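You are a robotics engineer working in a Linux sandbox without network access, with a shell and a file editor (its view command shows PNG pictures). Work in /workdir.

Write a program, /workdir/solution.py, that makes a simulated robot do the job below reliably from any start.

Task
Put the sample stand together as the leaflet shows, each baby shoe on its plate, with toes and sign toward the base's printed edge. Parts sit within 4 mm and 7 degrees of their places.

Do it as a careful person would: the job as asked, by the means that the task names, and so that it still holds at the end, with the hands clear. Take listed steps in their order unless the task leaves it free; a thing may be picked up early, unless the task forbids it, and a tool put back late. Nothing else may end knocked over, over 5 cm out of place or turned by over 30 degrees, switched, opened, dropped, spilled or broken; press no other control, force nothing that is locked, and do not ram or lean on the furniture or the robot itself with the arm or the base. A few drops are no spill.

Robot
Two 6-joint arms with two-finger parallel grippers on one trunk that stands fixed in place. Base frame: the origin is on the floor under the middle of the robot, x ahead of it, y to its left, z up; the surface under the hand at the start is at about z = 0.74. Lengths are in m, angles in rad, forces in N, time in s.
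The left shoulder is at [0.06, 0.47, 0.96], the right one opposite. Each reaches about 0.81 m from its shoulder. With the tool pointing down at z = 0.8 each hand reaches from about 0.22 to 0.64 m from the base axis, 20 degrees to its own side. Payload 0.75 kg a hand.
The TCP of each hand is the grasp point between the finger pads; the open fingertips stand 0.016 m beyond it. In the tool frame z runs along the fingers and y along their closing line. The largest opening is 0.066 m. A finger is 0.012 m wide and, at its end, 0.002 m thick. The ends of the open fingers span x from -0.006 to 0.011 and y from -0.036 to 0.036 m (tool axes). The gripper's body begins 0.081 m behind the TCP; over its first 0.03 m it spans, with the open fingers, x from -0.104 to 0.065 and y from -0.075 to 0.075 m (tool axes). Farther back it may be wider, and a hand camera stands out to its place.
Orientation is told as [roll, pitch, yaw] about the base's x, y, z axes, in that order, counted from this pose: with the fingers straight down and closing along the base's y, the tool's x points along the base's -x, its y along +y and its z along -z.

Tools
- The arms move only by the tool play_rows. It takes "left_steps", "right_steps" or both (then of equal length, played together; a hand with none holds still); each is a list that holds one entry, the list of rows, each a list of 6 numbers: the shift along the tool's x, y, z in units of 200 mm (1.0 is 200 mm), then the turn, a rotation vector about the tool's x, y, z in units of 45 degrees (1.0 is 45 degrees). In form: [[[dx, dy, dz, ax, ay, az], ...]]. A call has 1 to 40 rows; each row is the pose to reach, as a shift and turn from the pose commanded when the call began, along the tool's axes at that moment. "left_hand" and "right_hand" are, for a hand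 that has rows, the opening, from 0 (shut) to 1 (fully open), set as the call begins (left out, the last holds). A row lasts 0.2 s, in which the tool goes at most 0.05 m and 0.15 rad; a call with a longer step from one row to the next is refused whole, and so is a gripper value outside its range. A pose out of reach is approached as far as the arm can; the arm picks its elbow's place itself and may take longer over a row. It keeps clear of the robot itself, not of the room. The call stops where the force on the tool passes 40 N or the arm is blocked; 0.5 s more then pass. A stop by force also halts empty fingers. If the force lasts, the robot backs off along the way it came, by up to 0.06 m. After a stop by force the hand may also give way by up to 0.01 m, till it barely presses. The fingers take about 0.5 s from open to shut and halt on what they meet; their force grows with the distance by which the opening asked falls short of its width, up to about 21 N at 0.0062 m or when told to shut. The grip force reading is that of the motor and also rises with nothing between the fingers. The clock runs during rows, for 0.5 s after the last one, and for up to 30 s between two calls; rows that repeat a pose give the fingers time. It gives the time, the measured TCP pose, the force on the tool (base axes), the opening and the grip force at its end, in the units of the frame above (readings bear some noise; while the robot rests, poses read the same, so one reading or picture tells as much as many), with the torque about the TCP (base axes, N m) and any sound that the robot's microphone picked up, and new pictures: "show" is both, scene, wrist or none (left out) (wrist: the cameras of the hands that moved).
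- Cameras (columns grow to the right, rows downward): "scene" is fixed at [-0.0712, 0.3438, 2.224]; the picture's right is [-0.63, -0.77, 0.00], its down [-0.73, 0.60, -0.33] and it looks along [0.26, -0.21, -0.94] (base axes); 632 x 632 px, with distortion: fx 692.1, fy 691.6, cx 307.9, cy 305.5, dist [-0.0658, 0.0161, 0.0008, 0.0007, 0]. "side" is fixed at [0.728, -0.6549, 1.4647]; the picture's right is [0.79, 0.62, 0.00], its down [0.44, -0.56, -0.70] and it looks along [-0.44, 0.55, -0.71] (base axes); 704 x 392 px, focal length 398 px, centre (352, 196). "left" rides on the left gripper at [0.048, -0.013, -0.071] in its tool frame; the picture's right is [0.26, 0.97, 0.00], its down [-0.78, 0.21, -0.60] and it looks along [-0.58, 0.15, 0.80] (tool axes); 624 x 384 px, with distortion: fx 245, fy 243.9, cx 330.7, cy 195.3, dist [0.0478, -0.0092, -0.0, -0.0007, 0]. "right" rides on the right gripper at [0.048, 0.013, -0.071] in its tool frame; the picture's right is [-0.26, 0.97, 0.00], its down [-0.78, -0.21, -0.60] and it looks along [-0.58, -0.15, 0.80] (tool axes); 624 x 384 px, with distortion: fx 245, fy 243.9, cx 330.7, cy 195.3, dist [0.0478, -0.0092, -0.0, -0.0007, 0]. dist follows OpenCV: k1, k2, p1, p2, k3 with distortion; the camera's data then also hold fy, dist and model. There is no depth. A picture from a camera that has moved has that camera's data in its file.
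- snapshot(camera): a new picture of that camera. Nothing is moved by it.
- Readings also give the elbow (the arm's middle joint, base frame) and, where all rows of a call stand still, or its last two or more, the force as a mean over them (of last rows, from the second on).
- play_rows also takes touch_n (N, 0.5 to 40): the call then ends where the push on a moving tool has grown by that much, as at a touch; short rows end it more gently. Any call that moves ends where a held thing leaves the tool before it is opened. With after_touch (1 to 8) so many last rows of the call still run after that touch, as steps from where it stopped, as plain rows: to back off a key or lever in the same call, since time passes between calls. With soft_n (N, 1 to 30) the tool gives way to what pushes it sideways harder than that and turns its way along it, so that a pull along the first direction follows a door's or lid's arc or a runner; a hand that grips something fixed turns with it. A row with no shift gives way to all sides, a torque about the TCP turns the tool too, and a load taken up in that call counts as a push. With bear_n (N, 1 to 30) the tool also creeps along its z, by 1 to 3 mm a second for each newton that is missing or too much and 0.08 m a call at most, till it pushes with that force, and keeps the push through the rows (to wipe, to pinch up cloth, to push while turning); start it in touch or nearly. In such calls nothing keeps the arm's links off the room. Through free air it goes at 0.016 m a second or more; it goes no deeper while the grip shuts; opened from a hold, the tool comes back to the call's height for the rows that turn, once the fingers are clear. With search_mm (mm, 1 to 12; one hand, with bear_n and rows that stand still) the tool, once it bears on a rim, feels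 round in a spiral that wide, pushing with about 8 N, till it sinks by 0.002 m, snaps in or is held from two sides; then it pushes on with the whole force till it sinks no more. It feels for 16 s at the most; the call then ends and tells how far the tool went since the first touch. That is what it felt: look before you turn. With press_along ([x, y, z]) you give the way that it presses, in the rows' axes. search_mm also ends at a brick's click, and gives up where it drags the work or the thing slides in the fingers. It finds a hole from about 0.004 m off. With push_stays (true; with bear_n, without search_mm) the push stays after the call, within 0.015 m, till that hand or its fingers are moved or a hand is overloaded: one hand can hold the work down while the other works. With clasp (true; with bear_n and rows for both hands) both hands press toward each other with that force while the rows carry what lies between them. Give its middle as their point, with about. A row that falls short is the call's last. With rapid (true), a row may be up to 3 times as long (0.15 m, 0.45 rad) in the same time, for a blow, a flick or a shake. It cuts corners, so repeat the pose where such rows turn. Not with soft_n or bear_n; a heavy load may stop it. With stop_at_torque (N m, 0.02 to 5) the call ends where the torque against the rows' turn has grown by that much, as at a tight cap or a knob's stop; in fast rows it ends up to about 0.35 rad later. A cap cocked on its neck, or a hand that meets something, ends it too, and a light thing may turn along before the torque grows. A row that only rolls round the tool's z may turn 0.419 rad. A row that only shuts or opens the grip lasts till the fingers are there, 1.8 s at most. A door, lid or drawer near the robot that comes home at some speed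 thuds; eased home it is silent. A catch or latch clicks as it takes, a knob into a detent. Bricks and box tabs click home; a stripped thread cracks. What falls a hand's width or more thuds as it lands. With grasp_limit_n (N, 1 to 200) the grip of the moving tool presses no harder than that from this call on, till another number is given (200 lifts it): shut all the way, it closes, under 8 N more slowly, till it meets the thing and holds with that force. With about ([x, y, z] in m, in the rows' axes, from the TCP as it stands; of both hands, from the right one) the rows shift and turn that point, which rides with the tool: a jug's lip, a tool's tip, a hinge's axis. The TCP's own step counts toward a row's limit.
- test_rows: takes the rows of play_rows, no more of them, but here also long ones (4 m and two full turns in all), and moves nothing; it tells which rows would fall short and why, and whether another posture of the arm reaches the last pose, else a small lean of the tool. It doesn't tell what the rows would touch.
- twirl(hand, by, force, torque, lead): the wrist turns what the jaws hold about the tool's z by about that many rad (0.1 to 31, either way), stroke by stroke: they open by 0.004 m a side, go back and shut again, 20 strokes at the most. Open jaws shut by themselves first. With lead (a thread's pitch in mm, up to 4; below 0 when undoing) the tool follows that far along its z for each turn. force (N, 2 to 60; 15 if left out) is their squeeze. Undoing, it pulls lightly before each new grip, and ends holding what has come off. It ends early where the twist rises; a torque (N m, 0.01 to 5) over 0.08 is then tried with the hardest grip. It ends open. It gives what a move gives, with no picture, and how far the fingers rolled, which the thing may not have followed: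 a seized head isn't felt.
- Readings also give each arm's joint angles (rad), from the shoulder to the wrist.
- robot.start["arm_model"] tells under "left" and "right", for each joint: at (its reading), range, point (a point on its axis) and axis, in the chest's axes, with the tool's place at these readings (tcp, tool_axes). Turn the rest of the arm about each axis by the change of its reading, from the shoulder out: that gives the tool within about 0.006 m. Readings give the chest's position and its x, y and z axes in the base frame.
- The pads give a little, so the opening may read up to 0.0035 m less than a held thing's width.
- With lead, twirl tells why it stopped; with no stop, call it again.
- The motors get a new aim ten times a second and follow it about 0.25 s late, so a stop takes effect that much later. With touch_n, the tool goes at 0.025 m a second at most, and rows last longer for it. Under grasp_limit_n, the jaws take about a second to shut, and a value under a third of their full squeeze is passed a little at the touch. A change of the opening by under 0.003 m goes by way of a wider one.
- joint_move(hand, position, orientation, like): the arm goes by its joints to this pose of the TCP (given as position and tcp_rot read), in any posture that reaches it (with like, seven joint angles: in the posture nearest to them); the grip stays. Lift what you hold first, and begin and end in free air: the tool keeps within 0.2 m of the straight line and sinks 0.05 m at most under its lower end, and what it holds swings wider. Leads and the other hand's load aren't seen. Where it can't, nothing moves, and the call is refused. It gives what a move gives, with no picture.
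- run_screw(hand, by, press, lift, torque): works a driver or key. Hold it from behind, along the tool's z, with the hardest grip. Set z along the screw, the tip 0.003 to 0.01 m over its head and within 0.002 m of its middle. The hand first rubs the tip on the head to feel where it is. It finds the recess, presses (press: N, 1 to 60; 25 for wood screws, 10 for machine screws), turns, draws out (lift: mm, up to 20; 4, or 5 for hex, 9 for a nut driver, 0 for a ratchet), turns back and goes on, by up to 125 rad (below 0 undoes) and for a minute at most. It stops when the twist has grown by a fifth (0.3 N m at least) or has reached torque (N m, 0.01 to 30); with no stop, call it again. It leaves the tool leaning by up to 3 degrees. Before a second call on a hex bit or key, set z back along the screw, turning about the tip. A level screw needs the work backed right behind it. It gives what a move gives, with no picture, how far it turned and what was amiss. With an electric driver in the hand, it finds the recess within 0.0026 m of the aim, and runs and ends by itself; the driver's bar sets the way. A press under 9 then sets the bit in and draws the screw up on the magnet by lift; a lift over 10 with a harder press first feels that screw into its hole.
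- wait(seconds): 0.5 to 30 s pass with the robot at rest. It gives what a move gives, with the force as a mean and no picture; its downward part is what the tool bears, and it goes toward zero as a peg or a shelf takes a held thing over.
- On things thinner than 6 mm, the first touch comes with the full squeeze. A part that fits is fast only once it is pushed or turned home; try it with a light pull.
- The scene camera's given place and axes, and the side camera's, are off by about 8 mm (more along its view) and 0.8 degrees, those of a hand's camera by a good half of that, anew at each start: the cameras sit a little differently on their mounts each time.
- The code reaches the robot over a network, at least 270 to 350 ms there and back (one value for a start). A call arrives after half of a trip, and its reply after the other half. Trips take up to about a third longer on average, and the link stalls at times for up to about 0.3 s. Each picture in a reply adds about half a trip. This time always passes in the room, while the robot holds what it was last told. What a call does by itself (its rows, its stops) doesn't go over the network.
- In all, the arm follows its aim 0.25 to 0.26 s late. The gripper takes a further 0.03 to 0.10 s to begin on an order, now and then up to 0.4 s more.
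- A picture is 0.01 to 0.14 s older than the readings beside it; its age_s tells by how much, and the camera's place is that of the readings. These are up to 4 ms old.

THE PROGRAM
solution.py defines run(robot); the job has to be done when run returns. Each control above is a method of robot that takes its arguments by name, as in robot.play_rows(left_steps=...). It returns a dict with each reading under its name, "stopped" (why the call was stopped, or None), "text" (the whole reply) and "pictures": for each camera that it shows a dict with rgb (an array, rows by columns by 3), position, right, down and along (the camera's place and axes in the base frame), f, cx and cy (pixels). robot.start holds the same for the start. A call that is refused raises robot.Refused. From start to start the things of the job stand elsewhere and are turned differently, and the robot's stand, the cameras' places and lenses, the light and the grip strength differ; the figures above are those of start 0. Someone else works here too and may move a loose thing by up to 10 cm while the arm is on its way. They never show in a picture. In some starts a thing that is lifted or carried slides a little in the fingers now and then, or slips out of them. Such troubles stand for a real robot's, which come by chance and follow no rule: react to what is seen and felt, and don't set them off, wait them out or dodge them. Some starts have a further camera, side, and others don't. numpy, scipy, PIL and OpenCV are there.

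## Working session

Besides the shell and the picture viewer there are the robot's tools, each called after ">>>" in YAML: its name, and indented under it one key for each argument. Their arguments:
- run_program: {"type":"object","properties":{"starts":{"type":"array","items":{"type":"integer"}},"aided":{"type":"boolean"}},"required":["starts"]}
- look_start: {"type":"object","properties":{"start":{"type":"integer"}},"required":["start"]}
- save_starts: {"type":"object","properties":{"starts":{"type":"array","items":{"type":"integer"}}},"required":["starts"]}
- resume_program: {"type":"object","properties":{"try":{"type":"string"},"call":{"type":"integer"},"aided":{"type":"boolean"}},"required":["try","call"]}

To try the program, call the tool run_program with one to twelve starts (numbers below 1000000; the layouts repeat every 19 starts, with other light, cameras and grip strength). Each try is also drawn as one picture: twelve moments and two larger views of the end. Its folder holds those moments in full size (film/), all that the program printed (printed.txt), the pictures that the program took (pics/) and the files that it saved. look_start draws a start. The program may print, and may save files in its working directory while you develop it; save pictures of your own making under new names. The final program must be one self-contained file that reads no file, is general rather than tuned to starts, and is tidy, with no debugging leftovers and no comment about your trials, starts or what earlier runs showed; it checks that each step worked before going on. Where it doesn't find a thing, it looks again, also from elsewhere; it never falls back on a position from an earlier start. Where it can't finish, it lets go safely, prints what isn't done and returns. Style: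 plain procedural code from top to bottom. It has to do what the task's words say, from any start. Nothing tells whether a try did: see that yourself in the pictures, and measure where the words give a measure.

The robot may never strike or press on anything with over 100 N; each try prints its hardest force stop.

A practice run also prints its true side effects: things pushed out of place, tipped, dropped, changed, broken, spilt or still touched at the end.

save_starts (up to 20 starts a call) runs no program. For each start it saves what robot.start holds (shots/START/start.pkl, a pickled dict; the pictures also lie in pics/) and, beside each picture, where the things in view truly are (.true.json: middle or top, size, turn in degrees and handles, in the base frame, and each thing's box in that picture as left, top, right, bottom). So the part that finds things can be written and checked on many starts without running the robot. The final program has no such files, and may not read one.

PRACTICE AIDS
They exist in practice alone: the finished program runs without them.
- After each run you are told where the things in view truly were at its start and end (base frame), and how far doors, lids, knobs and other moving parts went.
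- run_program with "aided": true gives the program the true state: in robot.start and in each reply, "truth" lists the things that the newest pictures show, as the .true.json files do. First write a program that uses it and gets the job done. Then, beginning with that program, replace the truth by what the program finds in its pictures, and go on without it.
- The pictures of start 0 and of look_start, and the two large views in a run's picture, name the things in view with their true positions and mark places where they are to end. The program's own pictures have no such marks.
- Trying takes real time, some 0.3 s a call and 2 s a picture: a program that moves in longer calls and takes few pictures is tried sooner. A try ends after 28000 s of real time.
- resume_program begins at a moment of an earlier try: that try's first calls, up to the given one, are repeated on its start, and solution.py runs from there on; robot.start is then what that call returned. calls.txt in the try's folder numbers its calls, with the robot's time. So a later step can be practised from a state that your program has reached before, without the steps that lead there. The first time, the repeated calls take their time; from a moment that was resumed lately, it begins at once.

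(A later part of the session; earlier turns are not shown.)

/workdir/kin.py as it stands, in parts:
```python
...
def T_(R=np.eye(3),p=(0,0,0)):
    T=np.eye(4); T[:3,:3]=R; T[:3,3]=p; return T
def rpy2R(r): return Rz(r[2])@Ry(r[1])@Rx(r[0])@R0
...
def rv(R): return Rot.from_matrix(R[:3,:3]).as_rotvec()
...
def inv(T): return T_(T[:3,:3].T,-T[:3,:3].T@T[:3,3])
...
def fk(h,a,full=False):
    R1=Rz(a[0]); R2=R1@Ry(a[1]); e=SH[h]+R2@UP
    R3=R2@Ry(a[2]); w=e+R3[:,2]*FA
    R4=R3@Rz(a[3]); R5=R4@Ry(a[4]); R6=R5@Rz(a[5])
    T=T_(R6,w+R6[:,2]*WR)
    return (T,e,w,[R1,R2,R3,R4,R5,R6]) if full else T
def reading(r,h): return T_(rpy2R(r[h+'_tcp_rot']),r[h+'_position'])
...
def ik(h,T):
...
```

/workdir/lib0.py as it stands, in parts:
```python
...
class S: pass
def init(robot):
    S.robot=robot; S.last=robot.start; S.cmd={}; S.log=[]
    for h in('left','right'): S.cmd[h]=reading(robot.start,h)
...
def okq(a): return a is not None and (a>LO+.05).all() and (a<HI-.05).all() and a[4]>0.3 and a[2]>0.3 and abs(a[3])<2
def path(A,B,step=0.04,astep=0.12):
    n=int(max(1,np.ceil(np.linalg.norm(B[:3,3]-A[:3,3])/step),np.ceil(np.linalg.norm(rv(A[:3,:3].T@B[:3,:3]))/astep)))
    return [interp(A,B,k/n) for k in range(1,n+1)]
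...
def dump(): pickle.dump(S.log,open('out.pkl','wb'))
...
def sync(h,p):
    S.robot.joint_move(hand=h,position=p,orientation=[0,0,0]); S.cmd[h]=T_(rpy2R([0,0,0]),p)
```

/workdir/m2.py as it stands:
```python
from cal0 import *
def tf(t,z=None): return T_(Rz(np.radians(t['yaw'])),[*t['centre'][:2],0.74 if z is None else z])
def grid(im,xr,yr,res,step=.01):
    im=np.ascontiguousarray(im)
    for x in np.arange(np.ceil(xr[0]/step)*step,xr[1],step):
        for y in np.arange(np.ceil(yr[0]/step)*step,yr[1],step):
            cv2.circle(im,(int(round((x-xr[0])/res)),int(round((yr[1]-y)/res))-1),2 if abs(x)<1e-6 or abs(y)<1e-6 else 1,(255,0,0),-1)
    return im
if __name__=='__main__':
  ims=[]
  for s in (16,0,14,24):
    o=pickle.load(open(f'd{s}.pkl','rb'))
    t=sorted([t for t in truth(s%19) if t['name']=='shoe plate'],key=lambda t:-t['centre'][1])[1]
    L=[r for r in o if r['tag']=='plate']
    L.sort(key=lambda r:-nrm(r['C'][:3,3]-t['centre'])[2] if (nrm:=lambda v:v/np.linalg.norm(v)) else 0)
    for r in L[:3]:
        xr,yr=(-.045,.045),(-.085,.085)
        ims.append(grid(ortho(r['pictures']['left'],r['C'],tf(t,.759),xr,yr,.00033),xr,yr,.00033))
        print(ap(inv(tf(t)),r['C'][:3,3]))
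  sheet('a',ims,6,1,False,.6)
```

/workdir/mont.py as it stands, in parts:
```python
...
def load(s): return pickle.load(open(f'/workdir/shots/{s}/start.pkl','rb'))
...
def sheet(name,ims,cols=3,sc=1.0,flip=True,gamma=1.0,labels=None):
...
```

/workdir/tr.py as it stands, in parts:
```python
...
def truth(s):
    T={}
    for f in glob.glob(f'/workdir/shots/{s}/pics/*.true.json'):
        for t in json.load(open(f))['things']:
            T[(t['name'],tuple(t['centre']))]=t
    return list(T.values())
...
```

View /workdir/v/a.png

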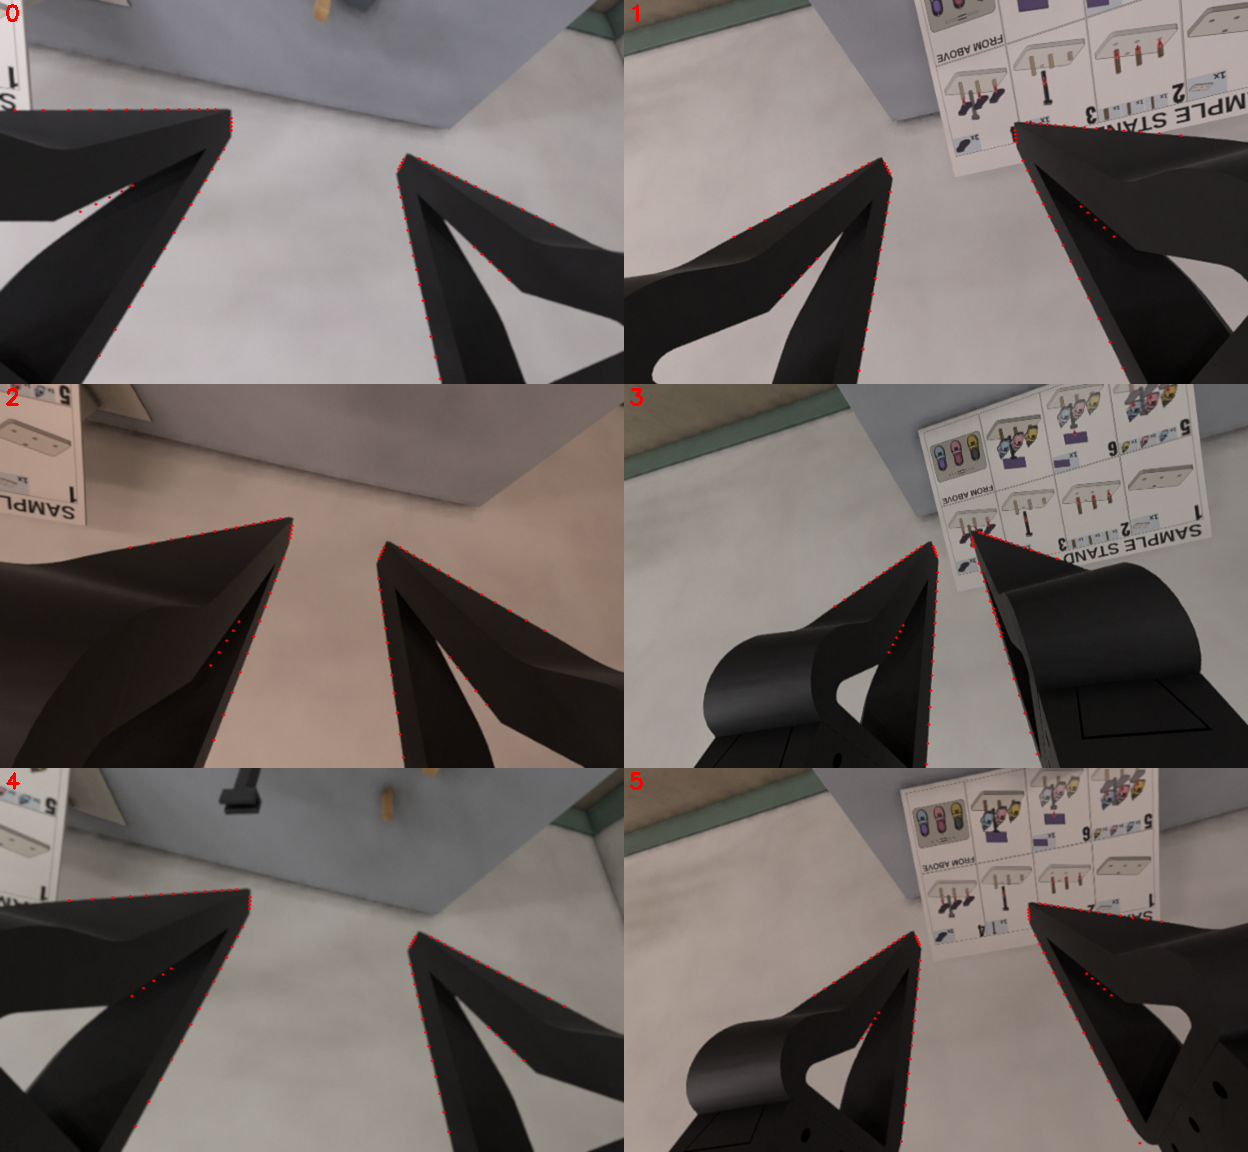

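```bash
cd /workdir; cat > m7.py <<'E'
from m2 import *
import matplotlib; matplotlib.use('Agg'); import matplotlib.pyplot as plt
def interp(A,B,t): return T_(A[:3,:3]@ex(rv(A[:3,:3].T@B[:3,:3])*t),A[:3,3]+(B[:3,3]-A[:3,3])*t)
fig,ax=plt.subplots(6,4,figsize=(16,14))
for c,s in enumerate((16,0,14,24)):
    o=pickle.load(open(f'd{s}.pkl','rb'))
    for h in('left','right'):
        L=[r for r in o if r['hand']==h]; R=[]
        for a,b in zip(L,L[1:]):
            if b['tag']=='finger': continue
            qc=ik(h,b['cmd']); qm=ik(h,reading(b,h)); d=qc-ik(h,interp(a['cmd'],b['cmd'],.85))
            T,e,w,Rs=fk(h,qm,True); com=w+Rs[5][:,2]*.08-Rs[5][:,0]*.015
            ax_=[Rs[0][:,2],Rs[1][:,1],Rs[2][:,1],Rs[3][:,2],Rs[4][:,1],Rs[5][:,2]]; org=[SH[h],SH[h],e,w,w,w]
            g=[np.cross(com-o_,[0,0,-1])@a_ for o_,a_ in zip(org,ax_)]
            R.append((qc-qm,d,g))
        R=np.array(R)
        for j in range(6):
            for sg in(1,-1):
                k=R[:,1,j]*sg>.015; ax[j,c].plot(R[k,2,j] if j else R[k,1,j],R[k,0,j]*1e3,('r' if sg>0 else 'b')+('.' if h=='left' else 'x')); ax[j,c].grid(True)
plt.tight_layout(); plt.savefig('v/a.png',dpi=80)
for t in truth(16):
    if 'size' in t: print(t['name'],t['centre'],t['yaw'])
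E
python m7.py
```

```text
Traceback (most recent call last):
  File "/workdir/m7.py", line 2, in <module>
    import matplotlib; matplotlib.use('Agg'); import matplotlib.pyplot as plt
    ^^^^^^^^^^^^^^^^^
ModuleNotFoundError: No module named 'matplotlib'
```

View /workdir/v/a.png

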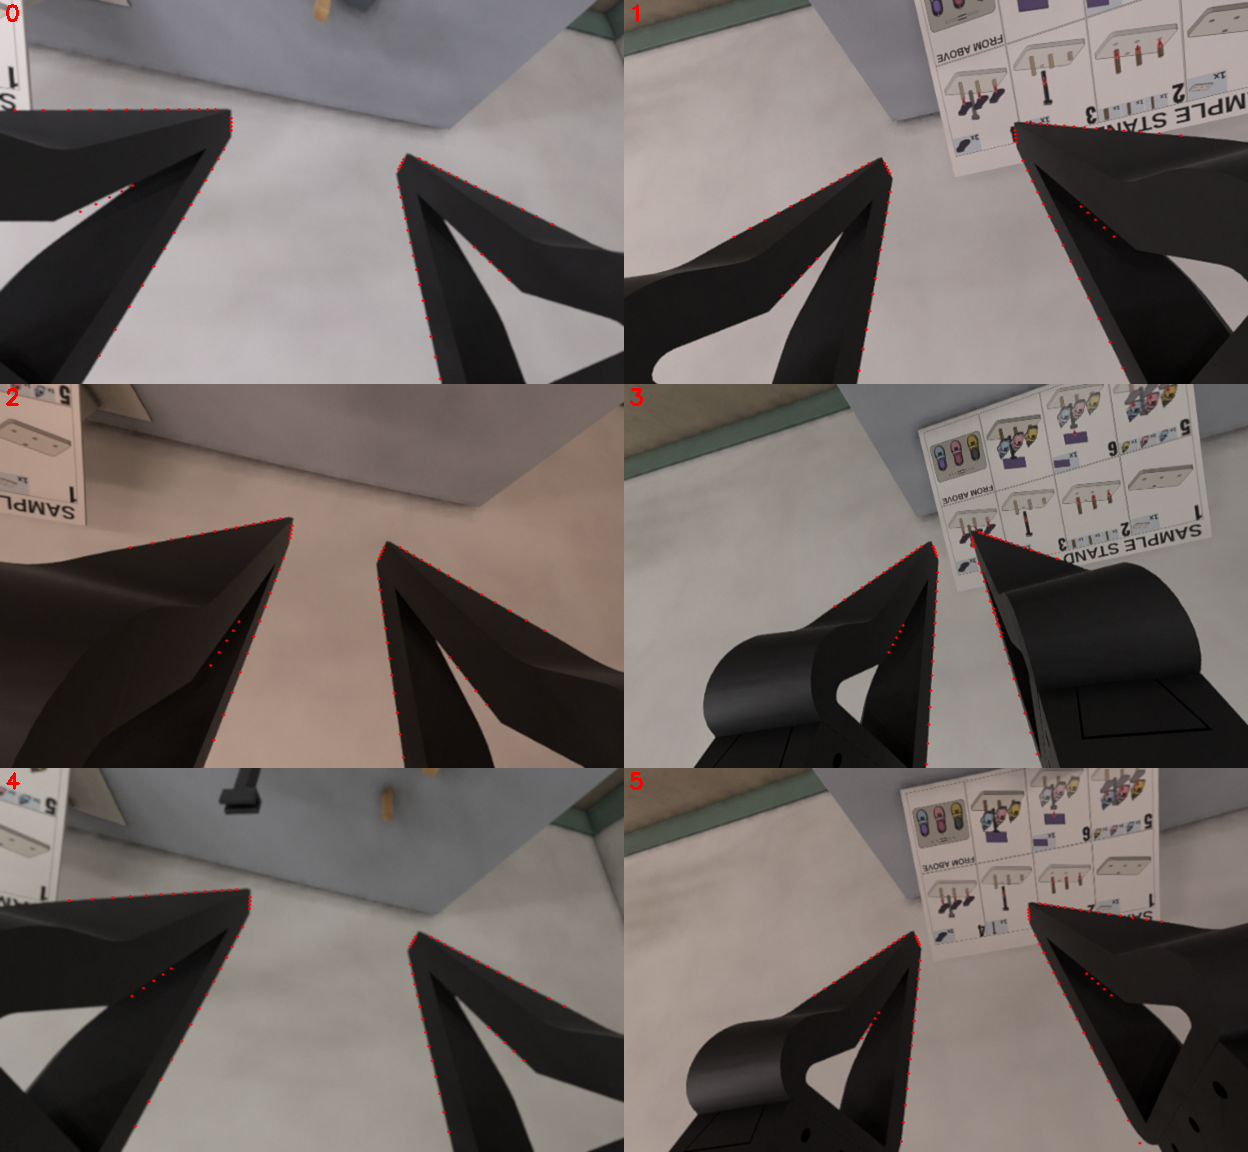

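```bash
cd /workdir; cat > m7.py <<'E'
from m2 import *
np.set_printoptions(precision=1,suppress=True,linewidth=170)
def interp(A,B,t): return T_(A[:3,:3]@ex(rv(A[:3,:3].T@B[:3,:3])*t),A[:3,3]+(B[:3,3]-A[:3,3])*t)
for c,s in enumerate((16,0,14,24)):
    o=pickle.load(open(f'd{s}.pkl','rb'))
    for h in('left','right'):
        L=[r for r in o if r['hand']==h]; R=[]
        for a,b in zip(L,L[1:]):
            if b['tag']=='finger': continue
            qc=ik(h,b['cmd']); qm=ik(h,reading(b,h)); d=qc-ik(h,interp(a['cmd'],b['cmd'],.85))
            T,e,w,Rs=fk(h,qm,True); com=w+Rs[5][:,2]*.08-Rs[5][:,0]*.015
            ax_=[Rs[0][:,2],Rs[1][:,1],Rs[2][:,1],Rs[3][:,2],Rs[4][:,1],Rs[5][:,2]]; org=[SH[h],SH[h],e,w,w,w]
            g=[np.cross(com-o_,[0,0,-1])@a_ for o_,a_ in zip(org,ax_)]
            R.append((qc-qm,d,g))
        R=np.array(R); out=''
        for j in range(6):
            k=np.abs(R[:,1,j])>.015; sg=np.sign(R[k,1,j]); g=R[k,2,j]; y=R[k,0,j]*1e3
            A=np.c_[sg,g*0+1,g/(np.abs(g).mean()+1e-9)] if j in(3,4) else np.c_[sg,g*0+1]
            x=np.linalg.lstsq(A,y,rcond=None)[0]; out+=f' | {x} {np.std(y-A@x):.1f}'
        print(s,h[0],out)
for t in truth(16):
    if 'size' in t: print(t['name'],t['centre'],t['yaw'])
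E
python m7.py
```

```text
16 l  | [ 2.4 -0.3] 3.2 | [  7.7 -12.4] 4.1 | [ 7.5 -7.7] 6.5 | [ 2.7  0.2 -1.9] 3.6 | [ 3.1  1.3 -0.2] 4.7 | [ 4.9 -0.7] 4.2
16 r  | [ 0.7 -0.9] 2.6 | [ 11.9 -16.7] 5.8 | [ 8.5 -7.1] 3.2 | [ 2.9  0.7 -0.5] 3.1 | [5.  0.2 0.4] 2.7 | [ 2.2 -0.6] 4.3
0 l  | [1.8 0.5] 1.4 | [  8.5 -12.8] 3.7 | [ 9.2 -7.2] 2.9 | [ 3.8  1.  -1.9] 3.2 | [ 6.1  0.1 -0.4] 3.4 | [ 3.9 -0.3] 3.6
0 r  | [1.3 0.2] 1.5 | [ 11.8 -17.3] 4.4 | [ 7.7 -7.5] 2.7 | [ 3.4  1.2 -1.4] 3.5 | [ 4.2  0.4 -0.7] 2.2 | [ 2.8 -0.3] 3.9
14 l  | [2.  0.2] 2.0 | [ 11.3 -16.1] 4.2 | [ 7.9 -7.6] 4.1 | [ 4.1 -0.7 -1.5] 2.8 | [ 4.4  0.6 -0.9] 3.8 | [3.7 1. ] 3.4
14 r  | [2.4 0. ] 1.9 | [ 11.4 -16.5] 4.7 | [ 7.8 -8.7] 6.5 | [ 4.1 -0.3 -1. ] 3.0 | [ 3.2  1.6 -1.5] 4.8 | [3.3 0.6] 4.5
24 l  | [2.4 0.2] 3.4 | [ 10.4 -13.8] 4.6 | [ 9.1 -5.8] 5.7 | [ 2.4 -0.3 -1.1] 3.3 | [ 3.1  0.8 -0.5] 4.8 | [ 3.5 -0.6] 4.2
24 r  | [ 1.2 -0.3] 2.9 | [ 12.4 -18.3] 7.8 | [ 6.2 -7.6] 11.3 | [ 3.8  0.9 -1.3] 3.2 | [3.5 0.1 0.3] 6.2 | [ 4.  -0.2] 6.1
stand base [0.328, 0.088, 0.752] -93.0
short post [0.458, 0.526, 0.767] -167.0
shoe plate [0.372, 0.546, 0.752] -170.0
yellow baby shoe [0.299, -0.23, 0.773] -100.0
medium post [0.564, 0.252, 0.787] -103.0
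shoe plate [0.351, 0.406, 0.752] -97.0
pink baby shoe [0.384, -0.362, 0.773] -82.0
long post [0.587, 0.35, 0.802] -103.0
shoe plate [0.302, 0.306, 0.752] -101.0
light blue baby shoe [0.3, -0.137, 0.773] -88.0
sign post [0.443, 0.3, 0.831] -167.0
purple sign [0.455, -0.166, 0.781] -110.0
sign block [0.455, -0.166, 0.749] -110.0
```

```bash
cd /workdir; cat > lib1.py <<'E'
exec(open('/workdir/lib0.py').read())
BIAS=np.array([0,-.015,-.0075,0,0,0]); PLAY=np.array([.003,.012,.009,.004,.005,.004])
class A: pass
def init1(robot,off):
    init(robot); S.off=off; S.lag={h:np.array([BIAS-PLAY,BIAS+PLAY]) for h in off}
def qm(h): return ik(h,reading(S.last,h))
def tool(h): return fk(h,qm(h)+S.off[h])
def play(h,Q,grip=None,**kw):
    A_=S.cmd[h]; P=[fk(h,q) for q in Q]
    rows=[[*((inv(A_)@T)[:3,3]/.2),*(rv(inv(A_)@T)/(np.pi/4))] for T in P]
    kw[h+'_steps']=[[[float(x) for x in r] for r in rows]]
    if grip is not None: kw[h+'_hand']=grip
    r=S.robot.play_rows(**kw); S.cmd[h]=P[-1] if not r['stopped'] else reading(r,h); S.last=r
    if r['stopped'] or 'out of reach' in r['text']: print(r['text'])
    r['hand']=h; r['cmd']=P[-1]; r['tool']=tool(h); S.log.append(r); return r
def go(h,W,step=.03,hold=1,relax=False,learn=.5,**kw):
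    q0=qm(h); e=ik(h,S.cmd[h])-q0; Q=[]; q=q0; lag=S.lag[h]
    for T in path(tool(h),W,step,.1):
        qn=ik(h,T)-S.off[h]; assert okq(qn),qn
        d=qn-q; e=np.where(d>3e-4,lag[1],np.where(d<-3e-4,lag[0],np.clip(e,lag[0]*.75+lag[1]*.25,lag[0]*.25+lag[1]*.75))); Q.append(qn+e); q=qn
    Q+=[Q[-1]]*hold
    if relax: Q.append(q+lag.mean(0))
    r=play(h,Q,**kw); err=q-qm(h)
    for j in range(6):
        if abs(d[j])>3e-4: lag[int(d[j]>0),j]+=learn*np.clip(err[j],-.006,.006)
    r['d']=d; r['err']=err; r['e']=e
    return (tool(h)[:3,3]-W[:3,3])*1e3
E
cat > solution.py <<'E'
exec(open('/workdir/lib1.py').read())
np.set_printoptions(precision=1,suppress=True,linewidth=170)
def run(robot):
    init1(robot,{'left':np.zeros(6)}); h='left'; rng=np.random.default_rng(0)
    sync('right',[.35,-.45,1.08]); sync('left',[.35,.4,1.08])
    S.last=robot.wait(seconds=.5)
    for relax,hold in ((False,0),(False,3),(True,3)):
        print('relax',relax,hold)
        for k in range(2):
            W=T_(rpy2R([0.1,-.3*k,-.5]),[.35+.15*k,.15,.99])
            go(h,T_(p=[0,0,.05])@W); 
            for i in range(7):
                if i==5: W=T_(p=[0,0,-.003])@W
                e=go(h,W,step=.01,hold=hold,relax=relax); print(e,S.log[-1]['d']*1e3,S.log[-1]['err']*1e3)
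            S.last=robot.wait(seconds=2); print('wait',(tool(h)[:3,3]-W[:3,3])*1e3)
    print(S.lag[h]*1e3)
E
```

```text
(no output)
```

>>> run_program:
  starts: [16]

```text
start 16: the program ran to its end; ended at 109 s after 57 calls; force stops 0; side effects: none; picture: runs/008_start16/film.png
truly, at the start (base frame, m): stand base middle [0.328, 0.088, 0.752], turned -93.0 degrees; short post middle [0.458, 0.526, 0.767], turned -167.0 degrees; shoe plate middle [0.372, 0.546, 0.752], turned -170.0 degrees; yellow baby shoe middle [0.299, -0.23, 0.773], turned -100.0 degrees; medium post middle [0.564, 0.252, 0.787], turned -103.0 degrees; shoe plate middle [0.351, 0.406, 0.752], turned -97.0 degrees; pink baby shoe middle [0.384, -0.362, 0.773], turned -82.0 degrees; long post middle [0.587, 0.35, 0.802], turned -103.0 degrees; shoe plate middle [0.302, 0.306, 0.752], turned -101.0 degrees; light blue baby shoe middle [0.3, -0.137, 0.773], turned -88.0 degrees; sign post middle [0.443, 0.3, 0.831], turned -167.0 degrees; purple sign middle [0.455, -0.166, 0.781], turned -110.0 degrees; shoe strap middle [0.306, -0.232, 0.79], turned to -0.0 degrees (shut 0.0, open 110.0); shoe strap middle [0.391, -0.361, 0.79], turned to -0.0 degrees (shut 0.0, open 110.0); shoe strap middle [0.308, -0.137, 0.79], turned to -0.0 degrees (shut 0.0, open 110.0); sign block middle [0.455, -0.166, 0.749], turned -110.0 degrees
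truly, at the end (base frame, m): stand base middle [0.328, 0.088, 0.752], turned -93.0 degrees; short post middle [0.458, 0.526, 0.767], turned -167.0 degrees; shoe plate middle [0.372, 0.546, 0.752], turned -170.0 degrees; yellow baby shoe middle [0.299, -0.23, 0.773], turned -100.0 degrees; medium post middle [0.564, 0.252, 0.787], turned -103.0 degrees; shoe plate middle [0.351, 0.406, 0.752], turned -97.0 degrees; pink baby shoe middle [0.384, -0.362, 0.773], turned -82.0 degrees; long post middle [0.587, 0.35, 0.802], turned -103.0 degrees; shoe plate middle [0.302, 0.306, 0.752], turned -101.0 degrees; light blue baby shoe middle [0.3, -0.137, 0.773], turned -88.0 degrees; sign post middle [0.443, 0.3, 0.831], turned -167.0 degrees; purple sign middle [0.455, -0.166, 0.781], turned -110.0 degrees; shoe strap middle [0.391, -0.361, 0.79], turned to -0.0 degrees (shut 0.0, open 110.0); post rack middle [0.581, 0.325, 0.75], turned -103.0 degrees; shoe strap middle [0.306, -0.232, 0.79], turned to -0.0 degrees (shut 0.0, open 110.0); leaflet middle [0.656, -0.178, 0.873], turned -86.0 degrees
truly, parts that move: shoe strap turns from 0 (shut) to 110 (open) degrees: -0 at the start, -0 to -0 on the way, -0 at the end; shoe strap turns from 0 (shut) to 110 (open) degrees: -0 at the start, -0 to -0 on the way, -0 at the end; shoe strap turns from 0 (shut) to 110 (open) degrees: -0 at the start, -0 to -0 on the way, -0 at the end
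it [-0.2 -0.6 -0.3]
relax False 3
[0.4 0.6 1.6] [  0.3   4.8  23.4  -0.  -27.   -1.9] [-1.3  6.2 -3.6 -0.7  4.4  3.2]
[-0.2  0.2  0.1] [-1.3  6.2 -3.6 -0.7  4.4  3.2] [-1.4 -0.8  1.7  3.2 -3.4 -5.2]
[0.2 0.2 1.4] [-1.4 -0.8  1.7  3.2 -3.4 -5.2] [ 0.2  2.   1.7 -1.8 -2.  -2.8]
[ 0.4 -0.3  0. ] [ 0.2  2.   1.7 -1.8 -2.  -2.8] [ 0.6  1.8 -2.6 -2.   5.8 -2.6]
[ 0.7 -0.5 -1.4] [ 0.6  1.8 -2.6 -2.   5.8 -2.6] [ 0.3 -2.5 -1.1 -1.8  5.1 -0. ]
[ 0.3 -0.1  0.4] [ 0.3 -1.   6.8 -1.7 -4.2 -0.9] [-1.2 -0.3  1.9  1.9 -0.8 -0.6]
[-0.1  0.  -0.1] [-1.2 -0.3  1.9  1.9 -0.8 -0.6] [-0.7  0.4 -0.8  2.   0.8  4. ]
wait [-0.2  0.1  0.1]
[-0.1 -0.5 -2.5] [ -0.8   1.2  26.3   1.5 -27.8  -4.9] [ 0.6 -6.9  4.4  0.8 -4.7  1.9]
[-0.2 -0.6 -2.6] [ 0.6 -6.9  4.4  0.8 -4.7  1.9] [ 0.8 -3.8 -1.8  0.7  2.4  3. ]
[ 0.1 -0.2  1.7] [ 0.8 -3.8 -1.8  0.7  2.4  3. ] [-0.6  2.9  0.3  2.2  1.3 -0.5]
[-1.2  0.9 -0.4] [-0.6  2.9  0.3  2.2  1.3 -0.5] [ 0.2  3.6 -6.7 -0.3  0.  -0.5]
[-0.8  0.6  0.5] [ 0.2  3.6 -6.7 -0.3  0.  -0.5] [ 0.8  0.1  2.3 -1.7 -7.9 -0.5]
[ 0.2 -1.1  0. ] [  0.8   0.9  11.   -1.1 -17.2  -2.1] [ 0.6  0.2 -1.   1.7  5.5 -2.3]
[-0.8  0.1 -0.3] [ 0.6  0.2 -1.   1.7  5.5 -2.3] [ 0.9 -0.6  0.8 -0.1 -4.7  3.3]
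wait [-0.6  0.1  0. ]
relax True 3
[-1.2 -0.4  2.8] [ -0.4   4.9  21.9  -0.1 -25.5  -2.6] [ 1.9  7.3 -1.1  1.8  0.  -1.4]
[0.3 0.6 2. ] [ 1.9  7.3 -1.1  1.8  0.  -1.4] [-0.6  5.1 -0.8 -1.9  0.5 -1.2]
[-0.8 -0.2  0.5] [-0.6  5.1 -0.8 -1.9  0.5 -1.2] [ 1.7  1.5 -0.6  0.  -1.   0.6]
[-1.  -0.3 -0.7] [ 1.7  1.5 -0.6  0.  -1.   0.6] [ 1.8 -2.3  1.   1.  -3.7  0.3]
[ 0.5 -0.2  0. ] [ 1.8 -2.3  1.   1.  -3.7  0.3] [-0.6  0.1 -0.1  0.   2.5 -3.4]
[0.5 0.1 0.4] [-0.6  1.6  7.8  0.1 -6.8 -4.3] [-0.8  2.  -1.5 -0.5  3.4  2.6]
[ 0.3 -0.4  0.3] [-0.8  2.  -1.5 -0.5  3.4  2.6] [-0.6  1.7 -1.3  1.3  4.4  0.7]
wait [ 0.1 -0.2  0.2]
[ 0.7 -1.1 -2.6] [ -0.9   0.2  29.4   2.1 -31.2  -6. ] [ 0.7 -7.9  4.8  0.1 -0.2  1.8]
[-0.  -0.2 -2.9] [ 0.7 -7.9  4.8  0.1 -0.2  1.8] [-0.2 -7.9  5.   1.8 -6.  -0.3]
[-0.1  0.5 -2.3] [-0.2 -7.9  5.   1.8 -6.  -0.3] [-0.1 -4.5  0.9 -1.3 -3.7 -0.7]
[-0.2  0.4 -1.2] [-0.1 -4.5  0.9 -1.3 -3.7 -0.7] [ 0.4 -2.7  1.2 -1.8 -3.9 -0.3]
[-0.5 -0.  -1.5] [ 0.4 -2.7  1.2 -1.8 -3.9 -0.3] [ 0.3 -0.9 -2.9  0.7  1.  -0.6]
[-0.2 -0.2 -0.6] [ 0.3 -0.1  5.7  1.3 -8.4 -2.2] [ 0.3 -1.4  0.6  0.6 -1.1 -1. ]
[-0.1 -0.1  1. ] [ 0.3 -1.4  0.6  0.6 -1.1 -1. ] [-0.2  3.7 -3.5  1.   4.4 -3. ]
wait [-0.3  0.   0.8]
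[[ -2.  -35.2 -11.3  -0.3  -2.5  -4. ]
 [  0.1  -5.2  -2.3   3.4   3.2  -1.9]]
```

```bash
cd /workdir; cat >> lib1.py <<'E'
def calof(s):
    o=pickle.load(open(f'/workdir/d{s}.pkl','rb')); return {h:[r for r in o if r['hand']==h][0]['x'][:6] for h in('left','right')}
def tget(n,r=None): return [t for t in (r or S.last).get('truth',[]) if t['name']==n]
def up(z): return T_(p=[0,0,z])
def servo(h,W,n=4,tol=.4,**kw):
    for i in range(n):
        e=go(h,W,hold=2,**kw)
        if np.hypot(*e[:2])<tol and abs(e[2])<1.5: break
    return e
def show(h,name,*ns):
    r=S.robot.snapshot(camera=h); r['hand']=h; r['tag']=name; r['tool']=tool(h); S.log.append(r)
    print(name,'tcp',tool(h)[:3,3]*1e3,'w',S.last[h+'_grip_width'],S.last[h+'_grasp_force'],'F',S.last[h+'_force'],[(t['centre'],t['yaw'],t['tilt']) for n in ns for t in tget(n,r)])
def vert(p,yaw,pitch=0): return T_(Rz(np.radians(yaw))@Ry(np.radians(-pitch))@R0,p)@T_(p=[-.0025,0,0])
E
cat > solution.py <<'E'
exec(open('/workdir/lib1.py').read())
np.set_printoptions(precision=1,suppress=True,linewidth=170)
def run(robot):
  try:
    init1(robot,calof(16)); h='left'
    sync('right',[.35,-.45,1.08]); sync('left',[.3,.3,1.08]); S.last=robot.wait(seconds=.5)
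    B=T_(Rz(np.radians(-93)),[.328,.088,.764]); hole=(B@T_(p=[0,-.025,0]))[:3,3]
    W=vert([.564,.252,.818],-13); n='medium post'
    go(h,up(.2)@W,grip=.6); servo(h,up(.05)@W); show(h,'pre',n); print(servo(h,W,step=.01)); show(h,'at',n)
    go(h,W,hold=6,grip=0); show(h,'shut',n); go(h,up(.04)@W,step=.005); go(h,up(.2)@W); show(h,'lift',n)
    W=vert(hole+[0,0,.073],-3); go(h,up(.15)@W); print(servo(h,up(.01)@W)); print(servo(h,up(.003)@W)); show(h,'hover',n)
    for z in(-.002,-.006,-.010): print(z,go(h,up(z)@W,step=.002,learn=0)); show(h,'down',n)
    if tool(h)[2,3]>W[2,3]-.004:
        r=robot.play_rows(left_steps=[[[0]*6]*3],bear_n=8,search_mm=4); print(r['text']); S.last=r; S.cmd[h]=reading(r,h); show(h,'searched',n)
    W=T_(W[:3,:3],[*tool(h)[:2,3],W[2,3]])
    for z in(-.015,-.02,-.025,-.03,-.035): print(z,go(h,up(z)@W,step=.002,learn=0)); show(h,'down',n)
    W=tool(h); go(h,W,learn=0); go(h,W,hold=4,grip=.6,learn=0); show(h,'open',n,'stand base'); go(h,up(.06)@W,step=.01); show(h,'up',n,'stand base')
  finally: dump()
E
```

```text
(no output)
```

>>> run_program:
  starts: [16]
  aided: true

```text
start 16: the program crashed; ended at 6 s after 3 calls; force stops 0; side effects: none; picture: runs/009_start16/film.png
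truly, at the start (base frame, m): stand base middle [0.328, 0.088, 0.752], turned -93.0 degrees; short post middle [0.458, 0.526, 0.767], turned -167.0 degrees; shoe plate middle [0.372, 0.546, 0.752], turned -170.0 degrees; yellow baby shoe middle [0.299, -0.23, 0.773], turned -100.0 degrees; medium post middle [0.564, 0.252, 0.787], turned -103.0 degrees; shoe plate middle [0.351, 0.406, 0.752], turned -97.0 degrees; pink baby shoe middle [0.384, -0.362, 0.773], turned -82.0 degrees; long post middle [0.587, 0.35, 0.802], turned -103.0 degrees; shoe plate middle [0.302, 0.306, 0.752], turned -101.0 degrees; light blue baby shoe middle [0.3, -0.137, 0.773], turned -88.0 degrees; sign post middle [0.443, 0.3, 0.831], turned -167.0 degrees; purple sign middle [0.455, -0.166, 0.781], turned -110.0 degrees; shoe strap middle [0.306, -0.232, 0.79], turned to -0.0 degrees (shut 0.0, open 110.0); shoe strap middle [0.391, -0.361, 0.79], turned to -0.0 degrees (shut 0.0, open 110.0); shoe strap middle [0.308, -0.137, 0.79], turned to -0.0 degrees (shut 0.0, open 110.0); sign block middle [0.455, -0.166, 0.749], turned -110.0 degrees
truly, at the end (base frame, m): stand base middle [0.328, 0.088, 0.752], turned -93.0 degrees; short post middle [0.458, 0.526, 0.767], turned -167.0 degrees; shoe plate middle [0.372, 0.546, 0.752], turned -170.0 degrees; yellow baby shoe middle [0.299, -0.23, 0.773], turned -100.0 degrees; medium post middle [0.564, 0.252, 0.787], turned -103.0 degrees; shoe plate middle [0.351, 0.406, 0.752], turned -97.0 degrees; pink baby shoe middle [0.384, -0.362, 0.773], turned -82.0 degrees; long post middle [0.587, 0.35, 0.802], turned -103.0 degrees; shoe plate middle [0.302, 0.306, 0.752], turned -101.0 degrees; light blue baby shoe middle [0.3, -0.137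, 0.773], turned -88.0 degrees; sign post middle [0.443, 0.3, 0.831], turned -167.0 degrees; purple sign middle [0.455, -0.166, 0.781], turned -110.0 degrees; shoe strap middle [0.391, -0.361, 0.79], turned to -0.0 degrees (shut 0.0, open 110.0); shoe strap middle [0.306, -0.232, 0.79], turned to -0.0 degrees (shut 0.0, open 110.0); shoe strap middle [0.308, -0.137, 0.79], turned to -0.0 degrees (shut 0.0, open 110.0); post rack middle [0.581, 0.325, 0.75], turned -103.0 degrees
truly, parts that move: shoe strap turns from 0 (shut) to 110 (open) degrees: -0 at the start, -0 to -0 on the way, -0 at the end; shoe strap turns from 0 (shut) to 110 (open) degrees: -0 at the start, -0 to -0 on the way, -0 at the end; shoe strap turns from 0 (shut) to 110 (open) degrees: -0 at the start, -0 to -0 on the way, -0 at the end
Traceback (most recent call last):
  File "solution.py", line 9, in run
    go(h,up(.2)@W,grip=.6); servo(h,up(.05)@W); show(h,'pre',n); print(servo(h,W,step=.01)); show(h,'at',n)
    ~~^^^^^^^^^^^^^^^^^^^^
  File "<string>", line 19, in go
TypeError: unsupported operand type(s) for -: 'NoneType' and 'float'
```

```bash
cd /workdir; cat runs/009*/printed.txt; cat > sh.py <<'E'
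from mont import *
import glob
o=pickle.load(open(glob.glob(f'runs/{sys.argv[1]}*/out.pkl')[0],'rb'))
L=[r for r in o if r.get('tag') and r.get('pictures')]
if len(sys.argv)>2: L=[L[int(k)] for k in sys.argv[2].split(',')]
sheet('a',[list(r['pictures'].values())[0]['rgb'] for r in L],3,.85 if len(L)>4 else 1,True,.8,[r['tag'] for r in L])
E
python sh.py 009 0,1,3,4,7,-1
```

```text
Traceback (most recent call last):
  File "solution.py", line 9, in run
    go(h,up(.2)@W,grip=.6); servo(h,up(.05)@W); show(h,'pre',n); print(servo(h,W,step=.01)); show(h,'at',n)
    ~~^^^^^^^^^^^^^^^^^^^^
  File "<string>", line 19, in go
TypeError: unsupported operand type(s) for -: 'NoneType' and 'float'Traceback (most recent call last):
  File "/workdir/sh.py", line 5, in <module>
    if len(sys.argv)>2: L=[L[int(k)] for k in sys.argv[2].split(',')]
                           ~^^^^^^^^
IndexError: list index out of range
```

View /workdir/v/a.png

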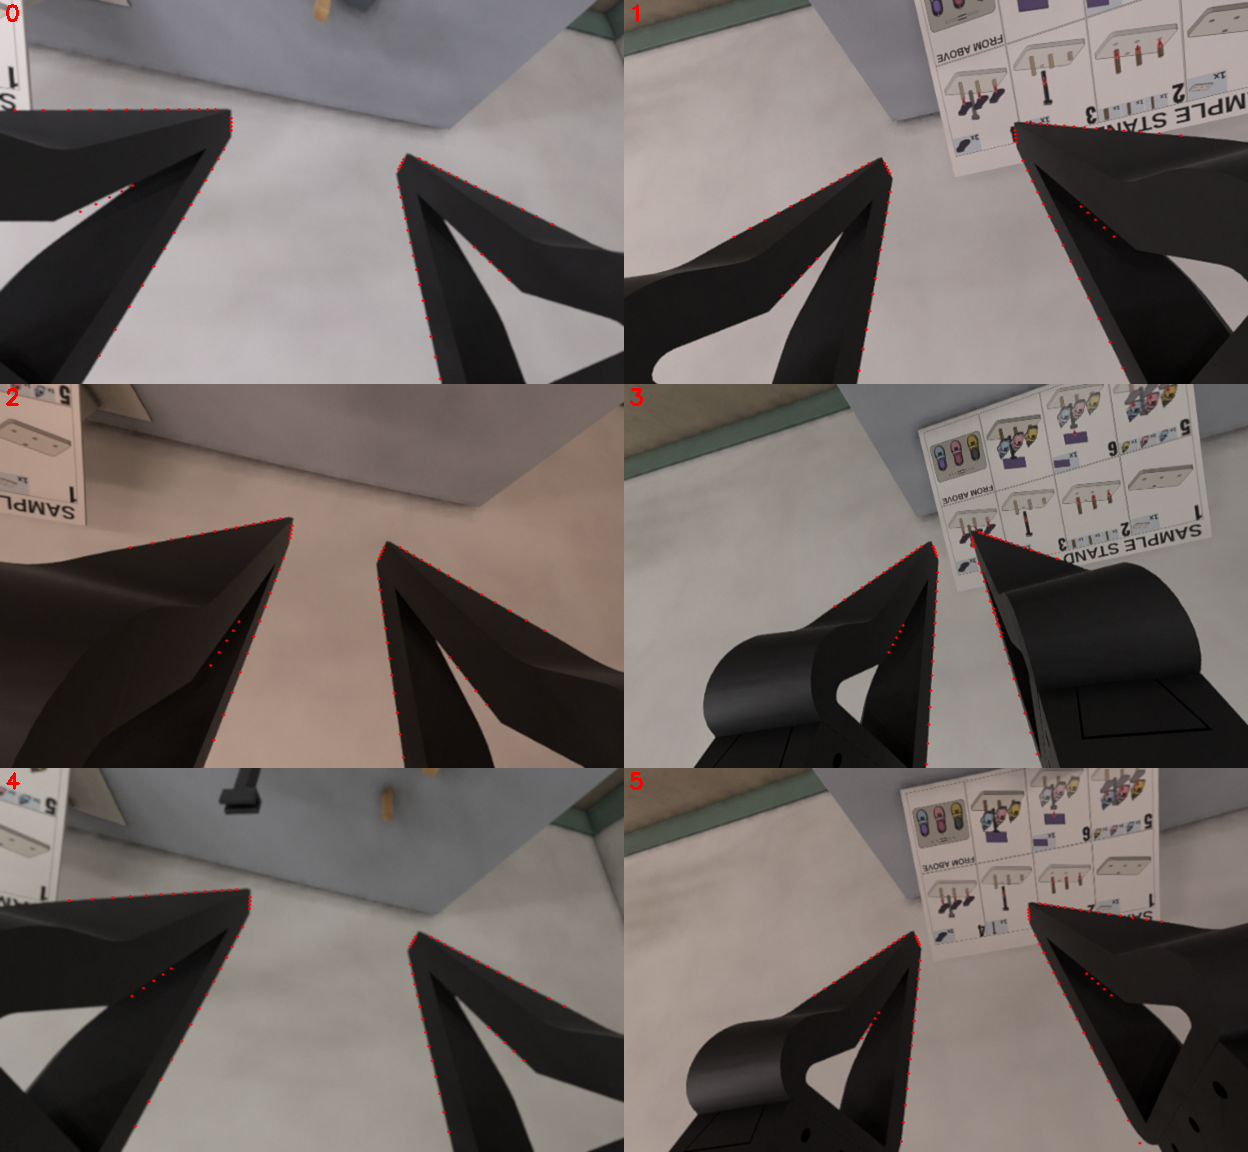

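```bash
cd /workdir; sed -i 's/W=vert(\[.564,.252,.818\],-13)/W=vert([.564,.252,.818],-13,20)/; s/\[0,0,.073\],-3)/[0,0,.073],-3,20)/' solution.py; python -c "
exec(open('lib1.py').read())
for z in (0,.2): print(ik('left',up(z)@vert([.564,.252,.818],-13,20)),ik('left',up(z)@vert([.303,.089,.837],-3,20)))"
```

```text
[-0.4328  0.6479  1.4724  0.1112  0.6821 -0.2802] [-1.1322  0.4288  1.7958  0.4358  0.796  -1.3684]
[-0.4328  0.4511  1.1111  0.0741  1.238  -0.2181] [-1.1322  0.1983  1.4284  0.3139  1.3556 -1.1227]
```

>>> run_program:
  starts: [16]
  aided: true

```text
start 16: the program ran to its end; ended at 103 s after 52 calls; force stops 0; side effects: none; picture: runs/010_start16/film.png
truly, at the start (base frame, m): stand base middle [0.328, 0.088, 0.752], turned -93.0 degrees; short post middle [0.458, 0.526, 0.767], turned -167.0 degrees; shoe plate middle [0.372, 0.546, 0.752], turned -170.0 degrees; yellow baby shoe middle [0.299, -0.23, 0.773], turned -100.0 degrees; medium post middle [0.564, 0.252, 0.787], turned -103.0 degrees; shoe plate middle [0.351, 0.406, 0.752], turned -97.0 degrees; pink baby shoe middle [0.384, -0.362, 0.773], turned -82.0 degrees; long post middle [0.587, 0.35, 0.802], turned -103.0 degrees; shoe plate middle [0.302, 0.306, 0.752], turned -101.0 degrees; light blue baby shoe middle [0.3, -0.137, 0.773], turned -88.0 degrees; sign post middle [0.443, 0.3, 0.831], turned -167.0 degrees; purple sign middle [0.455, -0.166, 0.781], turned -110.0 degrees; shoe strap middle [0.306, -0.232, 0.79], turned to -0.0 degrees (shut 0.0, open 110.0); shoe strap middle [0.391, -0.361, 0.79], turned to -0.0 degrees (shut 0.0, open 110.0); shoe strap middle [0.308, -0.137, 0.79], turned to -0.0 degrees (shut 0.0, open 110.0);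 sign block middle [0.455, -0.166, 0.749], turned -110.0 degrees
truly, at the end (base frame, m): stand base middle [0.328, 0.088, 0.752], turned -93.0 degrees; short post middle [0.458, 0.526, 0.767], turned -167.0 degrees; shoe plate middle [0.372, 0.546, 0.752], turned -170.0 degrees; yellow baby shoe middle [0.299, -0.23, 0.773], turned -100.0 degrees; medium post middle [0.338, 0.089, 0.772], turned -86.0 degrees; shoe plate middle [0.351, 0.406, 0.752], turned -97.0 degrees; pink baby shoe middle [0.384, -0.362, 0.773], turned -82.0 degrees; long post middle [0.586, 0.35, 0.802], turned -103.0 degrees; shoe plate middle [0.302, 0.306, 0.752], turned -101.0 degrees; light blue baby shoe middle [0.3, -0.137, 0.773], turned -88.0 degrees; sign post middle [0.443, 0.3, 0.831], turned -167.0 degrees; purple sign middle [0.455, -0.166, 0.781], turned -110.0 degrees; shoe strap middle [0.308, -0.137, 0.79], turned to -0.0 degrees (shut 0.0, open 110.0); shoe strap middle [0.391, -0.361, 0.79], turned to -0.0 degrees (shut 0.0, open 110.0); sign block middle [0.455, -0.166, 0.749], turned -110.0 degrees; shoe strap middle [0.306, -0.232, 0.79], turned to -0.0 degrees (shut 0.0, open 110.0)
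truly, parts that move: shoe strap turns from 0 (shut) to 110 (open) degrees: -0 at the start, -0 to -0 on the way, -0 at the end; shoe strap turns from 0 (shut) to 110 (open) degrees: -0 at the start, -0 to -0 on the way, -0 at the end; shoe strap turns from 0 (shut) to 110 (open) degrees: -0 at the start, -0 to -0 on the way, -0 at the end
[ 564.2  251.4 1020.7] w 0.0147 33.0 F [1.2, -0.8, -2.2] [([0.56, 0.251, 0.989], -103.0, 1)]
[-0.9 -0.3  0.5]
[ 0.3 -1.2  1.2]
hover tcp [305.7  88.  842. ] w 0.0147 33.2 F [3.5, -6.5, -2.3] [([0.302, 0.086, 0.809], -93.0, 1)]
-0.002 [ 0.6 -1.1  3.8]
down tcp [306.   88.  839.6] w 0.0147 33.0 F [-2.2, 4.2, 10.1] [([0.302, 0.086, 0.806], -93.0, 1)]
-0.006 [ 1.6 -1.8  7.6]
down tcp [307.   87.4 839.5] w 0.0147 32.7 F [-1.5, 2.1, 13.6] [([0.303, 0.085, 0.806], -93.0, 0)]
-0.01 [ 3.5 -3.  11.4]
down tcp [308.8  86.2 839.2] w 0.0148 32.8 F [-2.7, 3.1, 18.0] [([0.304, 0.084, 0.806], -93.0, 1)]
clock: 73.5
left_position: [0.3063, 0.088, 0.8355]
left_tcp_rot: [-0.044, -0.324, 0.017]
left_force: [-4.3, 2.1, 10.8]
left_mean force: [-0.45, 1.34, 10.48]
left_ft_torque: [0.15, 0.21, 0.04]
left_grip_width: 0.0147
left_grasp_force: 32.5
left_joint angles: [1.117, 0.429, 0.0, 1.799, -0.396, 0.771, 1.393]
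left_elbow: [0.1397, 0.3076, 1.2104]
right_position: [0.3496, -0.4501, 1.0755]
right_tcp_rot: [0.0, 0.016, 0.0]
right_force: [0.7, 0.7, 0.2]
right_mean force: [0.6, 0.09, -0.03]
right_ft_torque: [0.0, -0.01, 0.01]
right_grip_width: 0.0662
right_grasp_force: 0.1
right_joint angles: [0.068, -0.216, 0.0, 1.756, 0.0, 1.618, 0.066]
right_elbow: [0.0519, -0.4695, 1.2655]
left joints allow a turn about the tool's z of: [4.363, -1.571]
the left tool went since the first touch: [-0.0019, 0.0005, -0.0025]
chest position: [-0.0002, 0.0001, 0.9601]
chest axes: [[1.0, 0.0, 0.0002], [0.0, 1.0, 0.0], [-0.0002, 0.0, 1.0]]
searched tcp [306.9  86.6 836.9] w 0.0147 32.5 F [-4.3, 2.1, 10.8] [([0.303, 0.084, 0.806], -92.0, 2)]
-0.015 [12.8 -1.8 12. ]
down tcp [319.7  84.8 834.8] w 0.0147 33.0 F [-1.8, 4.9, 16.5] [([0.312, 0.083, 0.807], -92.0, 12)]
-0.02 [18.7 -1.2 14.6]
down tcp [325.7  85.4 832.4] w 0.0147 33.1 F [2.2, 2.7, 19.5] [([0.317, 0.082, 0.806], -91.0, 19)]
-0.025 [22.3 -0.5 16.8]
down tcp [329.2  86.1 829.6] w 0.0147 33.1 F [3.7, 1.5, 21.2] [([0.319, 0.083, 0.805], -90.0, 26)]
-0.03 [26.7  1.1 15.4]
down tcp [333.7  87.7 823.3] w 0.0148 33.7 F [5.7, 0.8, 17.6] [([0.321, 0.085, 0.802], -89.0, 37)]
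-0.035 [28.5  2.9 12.7]
down tcp [335.4  89.4 815.5] w 0.0147 32.8 F [9.3, -0.8, 12.9] [([0.321, 0.087, 0.798], -89.0, 47)]
open tcp [341.9  93.2 815.6] w 0.0399 0.2 F [2.0, -3.8, -1.8] [([0.338, 0.089, 0.772], -86.0, 90), ([0.328, 0.088, 0.752], -93.0, 0)]
up tcp [341.6  93.5 874.5] w 0.0399 0.0 F [1.0, -0.6, -3.9] [([0.338, 0.089, 0.772], -86.0, 90), ([0.328, 0.088, 0.752], -93.0, 0)]
```

```bash
cd /workdir; cat runs/010*/printed.txt; python sh.py 010 0,1,3,4,7,-1
```

```text
pre tcp [565.6 250.7 868. ] w 0.0399 0.1 F [4.3, -0.7, -2.7] [([0.564, 0.252, 0.787], -103.0, 0)]
[ 0.9 -0.6  0.5]
at tcp [567.2 250.8 819.3] w 0.0399 0.0 F [7.3, -4.6, -1.7] [([0.564, 0.252, 0.787], -103.0, 0)]
shut tcp [567.2 252.2 819.6] w 0.0147 33.1 F [8.0, -3.8, -0.1] [([0.564, 0.251, 0.788], -103.0, 0)]
lift tcp [ 564.2  251.4 1020.7] w 0.0147 33.0 F [1.2, -0.8, -2.2] [([0.56, 0.251, 0.989], -103.0, 1)]
[-0.9 -0.3  0.5]
[ 0.3 -1.2  1.2]
hover tcp [305.7  88.  842. ] w 0.0147 33.2 F [3.5, -6.5, -2.3] [([0.302, 0.086, 0.809], -93.0, 1)]
-0.002 [ 0.6 -1.1  3.8]
down tcp [306.   88.  839.6] w 0.0147 33.0 F [-2.2, 4.2, 10.1] [([0.302, 0.086, 0.806], -93.0, 1)]
-0.006 [ 1.6 -1.8  7.6]
down tcp [307.   87.4 839.5] w 0.0147 32.7 F [-1.5, 2.1, 13.6] [([0.303, 0.085, 0.806], -93.0, 0)]
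-0.01 [ 3.5 -3.  11.4]
down tcp [308.8  86.2 839.2] w 0.0148 32.8 F [-2.7, 3.1, 18.0] [([0.304, 0.084, 0.806], -93.0, 1)]
clock: 73.5
left_position: [0.3063, 0.088, 0.8355]
left_tcp_rot: [-0.044, -0.324, 0.017]
left_force: [-4.3, 2.1, 10.8]
left_mean force: [-0.45, 1.34, 10.48]
left_ft_torque: [0.15, 0.21, 0.04]
left_grip_width: 0.0147
left_grasp_force: 32.5
left_joint angles: [1.117, 0.429, 0.0, 1.799, -0.396, 0.771, 1.393]
left_elbow: [0.1397, 0.3076, 1.2104]
right_position: [0.3496, -0.4501, 1.0755]
right_tcp_rot: [0.0, 0.016, 0.0]
right_force: [0.7, 0.7, 0.2]
right_mean force: [0.6, 0.09, -0.03]
right_ft_torque: [0.0, -0.01, 0.01]
right_grip_width: 0.0662
right_grasp_force: 0.1
right_joint angles: [0.068, -0.216, 0.0, 1.756, 0.0, 1.618, 0.066]
right_elbow: [0.0519, -0.4695, 1.2655]
left joints allow a turn about the tool's z of: [4.363, -1.571]
the left tool went since the first touch: [-0.0019, 0.0005, -0.0025]
chest position: [-0.0002, 0.0001, 0.9601]
chest axes: [[1.0, 0.0, 0.0002], [0.0, 1.0, 0.0], [-0.0002, 0.0, 1.0]]
searched tcp [306.9  86.6 836.9] w 0.0147 32.5 F [-4.3, 2.1, 10.8] [([0.303, 0.084, 0.806], -92.0, 2)]
-0.015 [12.8 -1.8 12. ]
down tcp [319.7  84.8 834.8] w 0.0147 33.0 F [-1.8, 4.9, 16.5] [([0.312, 0.083, 0.807], -92.0, 12)]
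-0.02 [18.7 -1.2 14.6]
down tcp [325.7  85.4 832.4] w 0.0147 33.1 F [2.2, 2.7, 19.5] [([0.317, 0.082, 0.806], -91.0, 19)]
-0.025 [22.3 -0.5 16.8]
down tcp [329.2  86.1 829.6] w 0.0147 33.1 F [3.7, 1.5, 21.2] [([0.319, 0.083, 0.805], -90.0, 26)]
-0.03 [26.7  1.1 15.4]
down tcp [333.7  87.7 823.3] w 0.0148 33.7 F [5.7, 0.8, 17.6] [([0.321, 0.085, 0.802], -89.0, 37)]
-0.035 [28.5  2.9 12.7]
down tcp [335.4  89.4 815.5] w 0.0147 32.8 F [9.3, -0.8, 12.9] [([0.321, 0.087, 0.798], -89.0, 47)]
open tcp [341.9  93.2 815.6] w 0.0399 0.2 F [2.0, -3.8, -1.8] [([0.338, 0.089, 0.772], -86.0, 90), ([0.328, 0.088, 0.752], -93.0, 0)]
up tcp [341.6  93.5 874.5] w 0.0399 0.0 F [1.0, -0.6, -3.9] [([0.338, 0.089, 0.772], -86.0, 90), ([0.328, 0.088, 0.752], -93.0, 0)]
```

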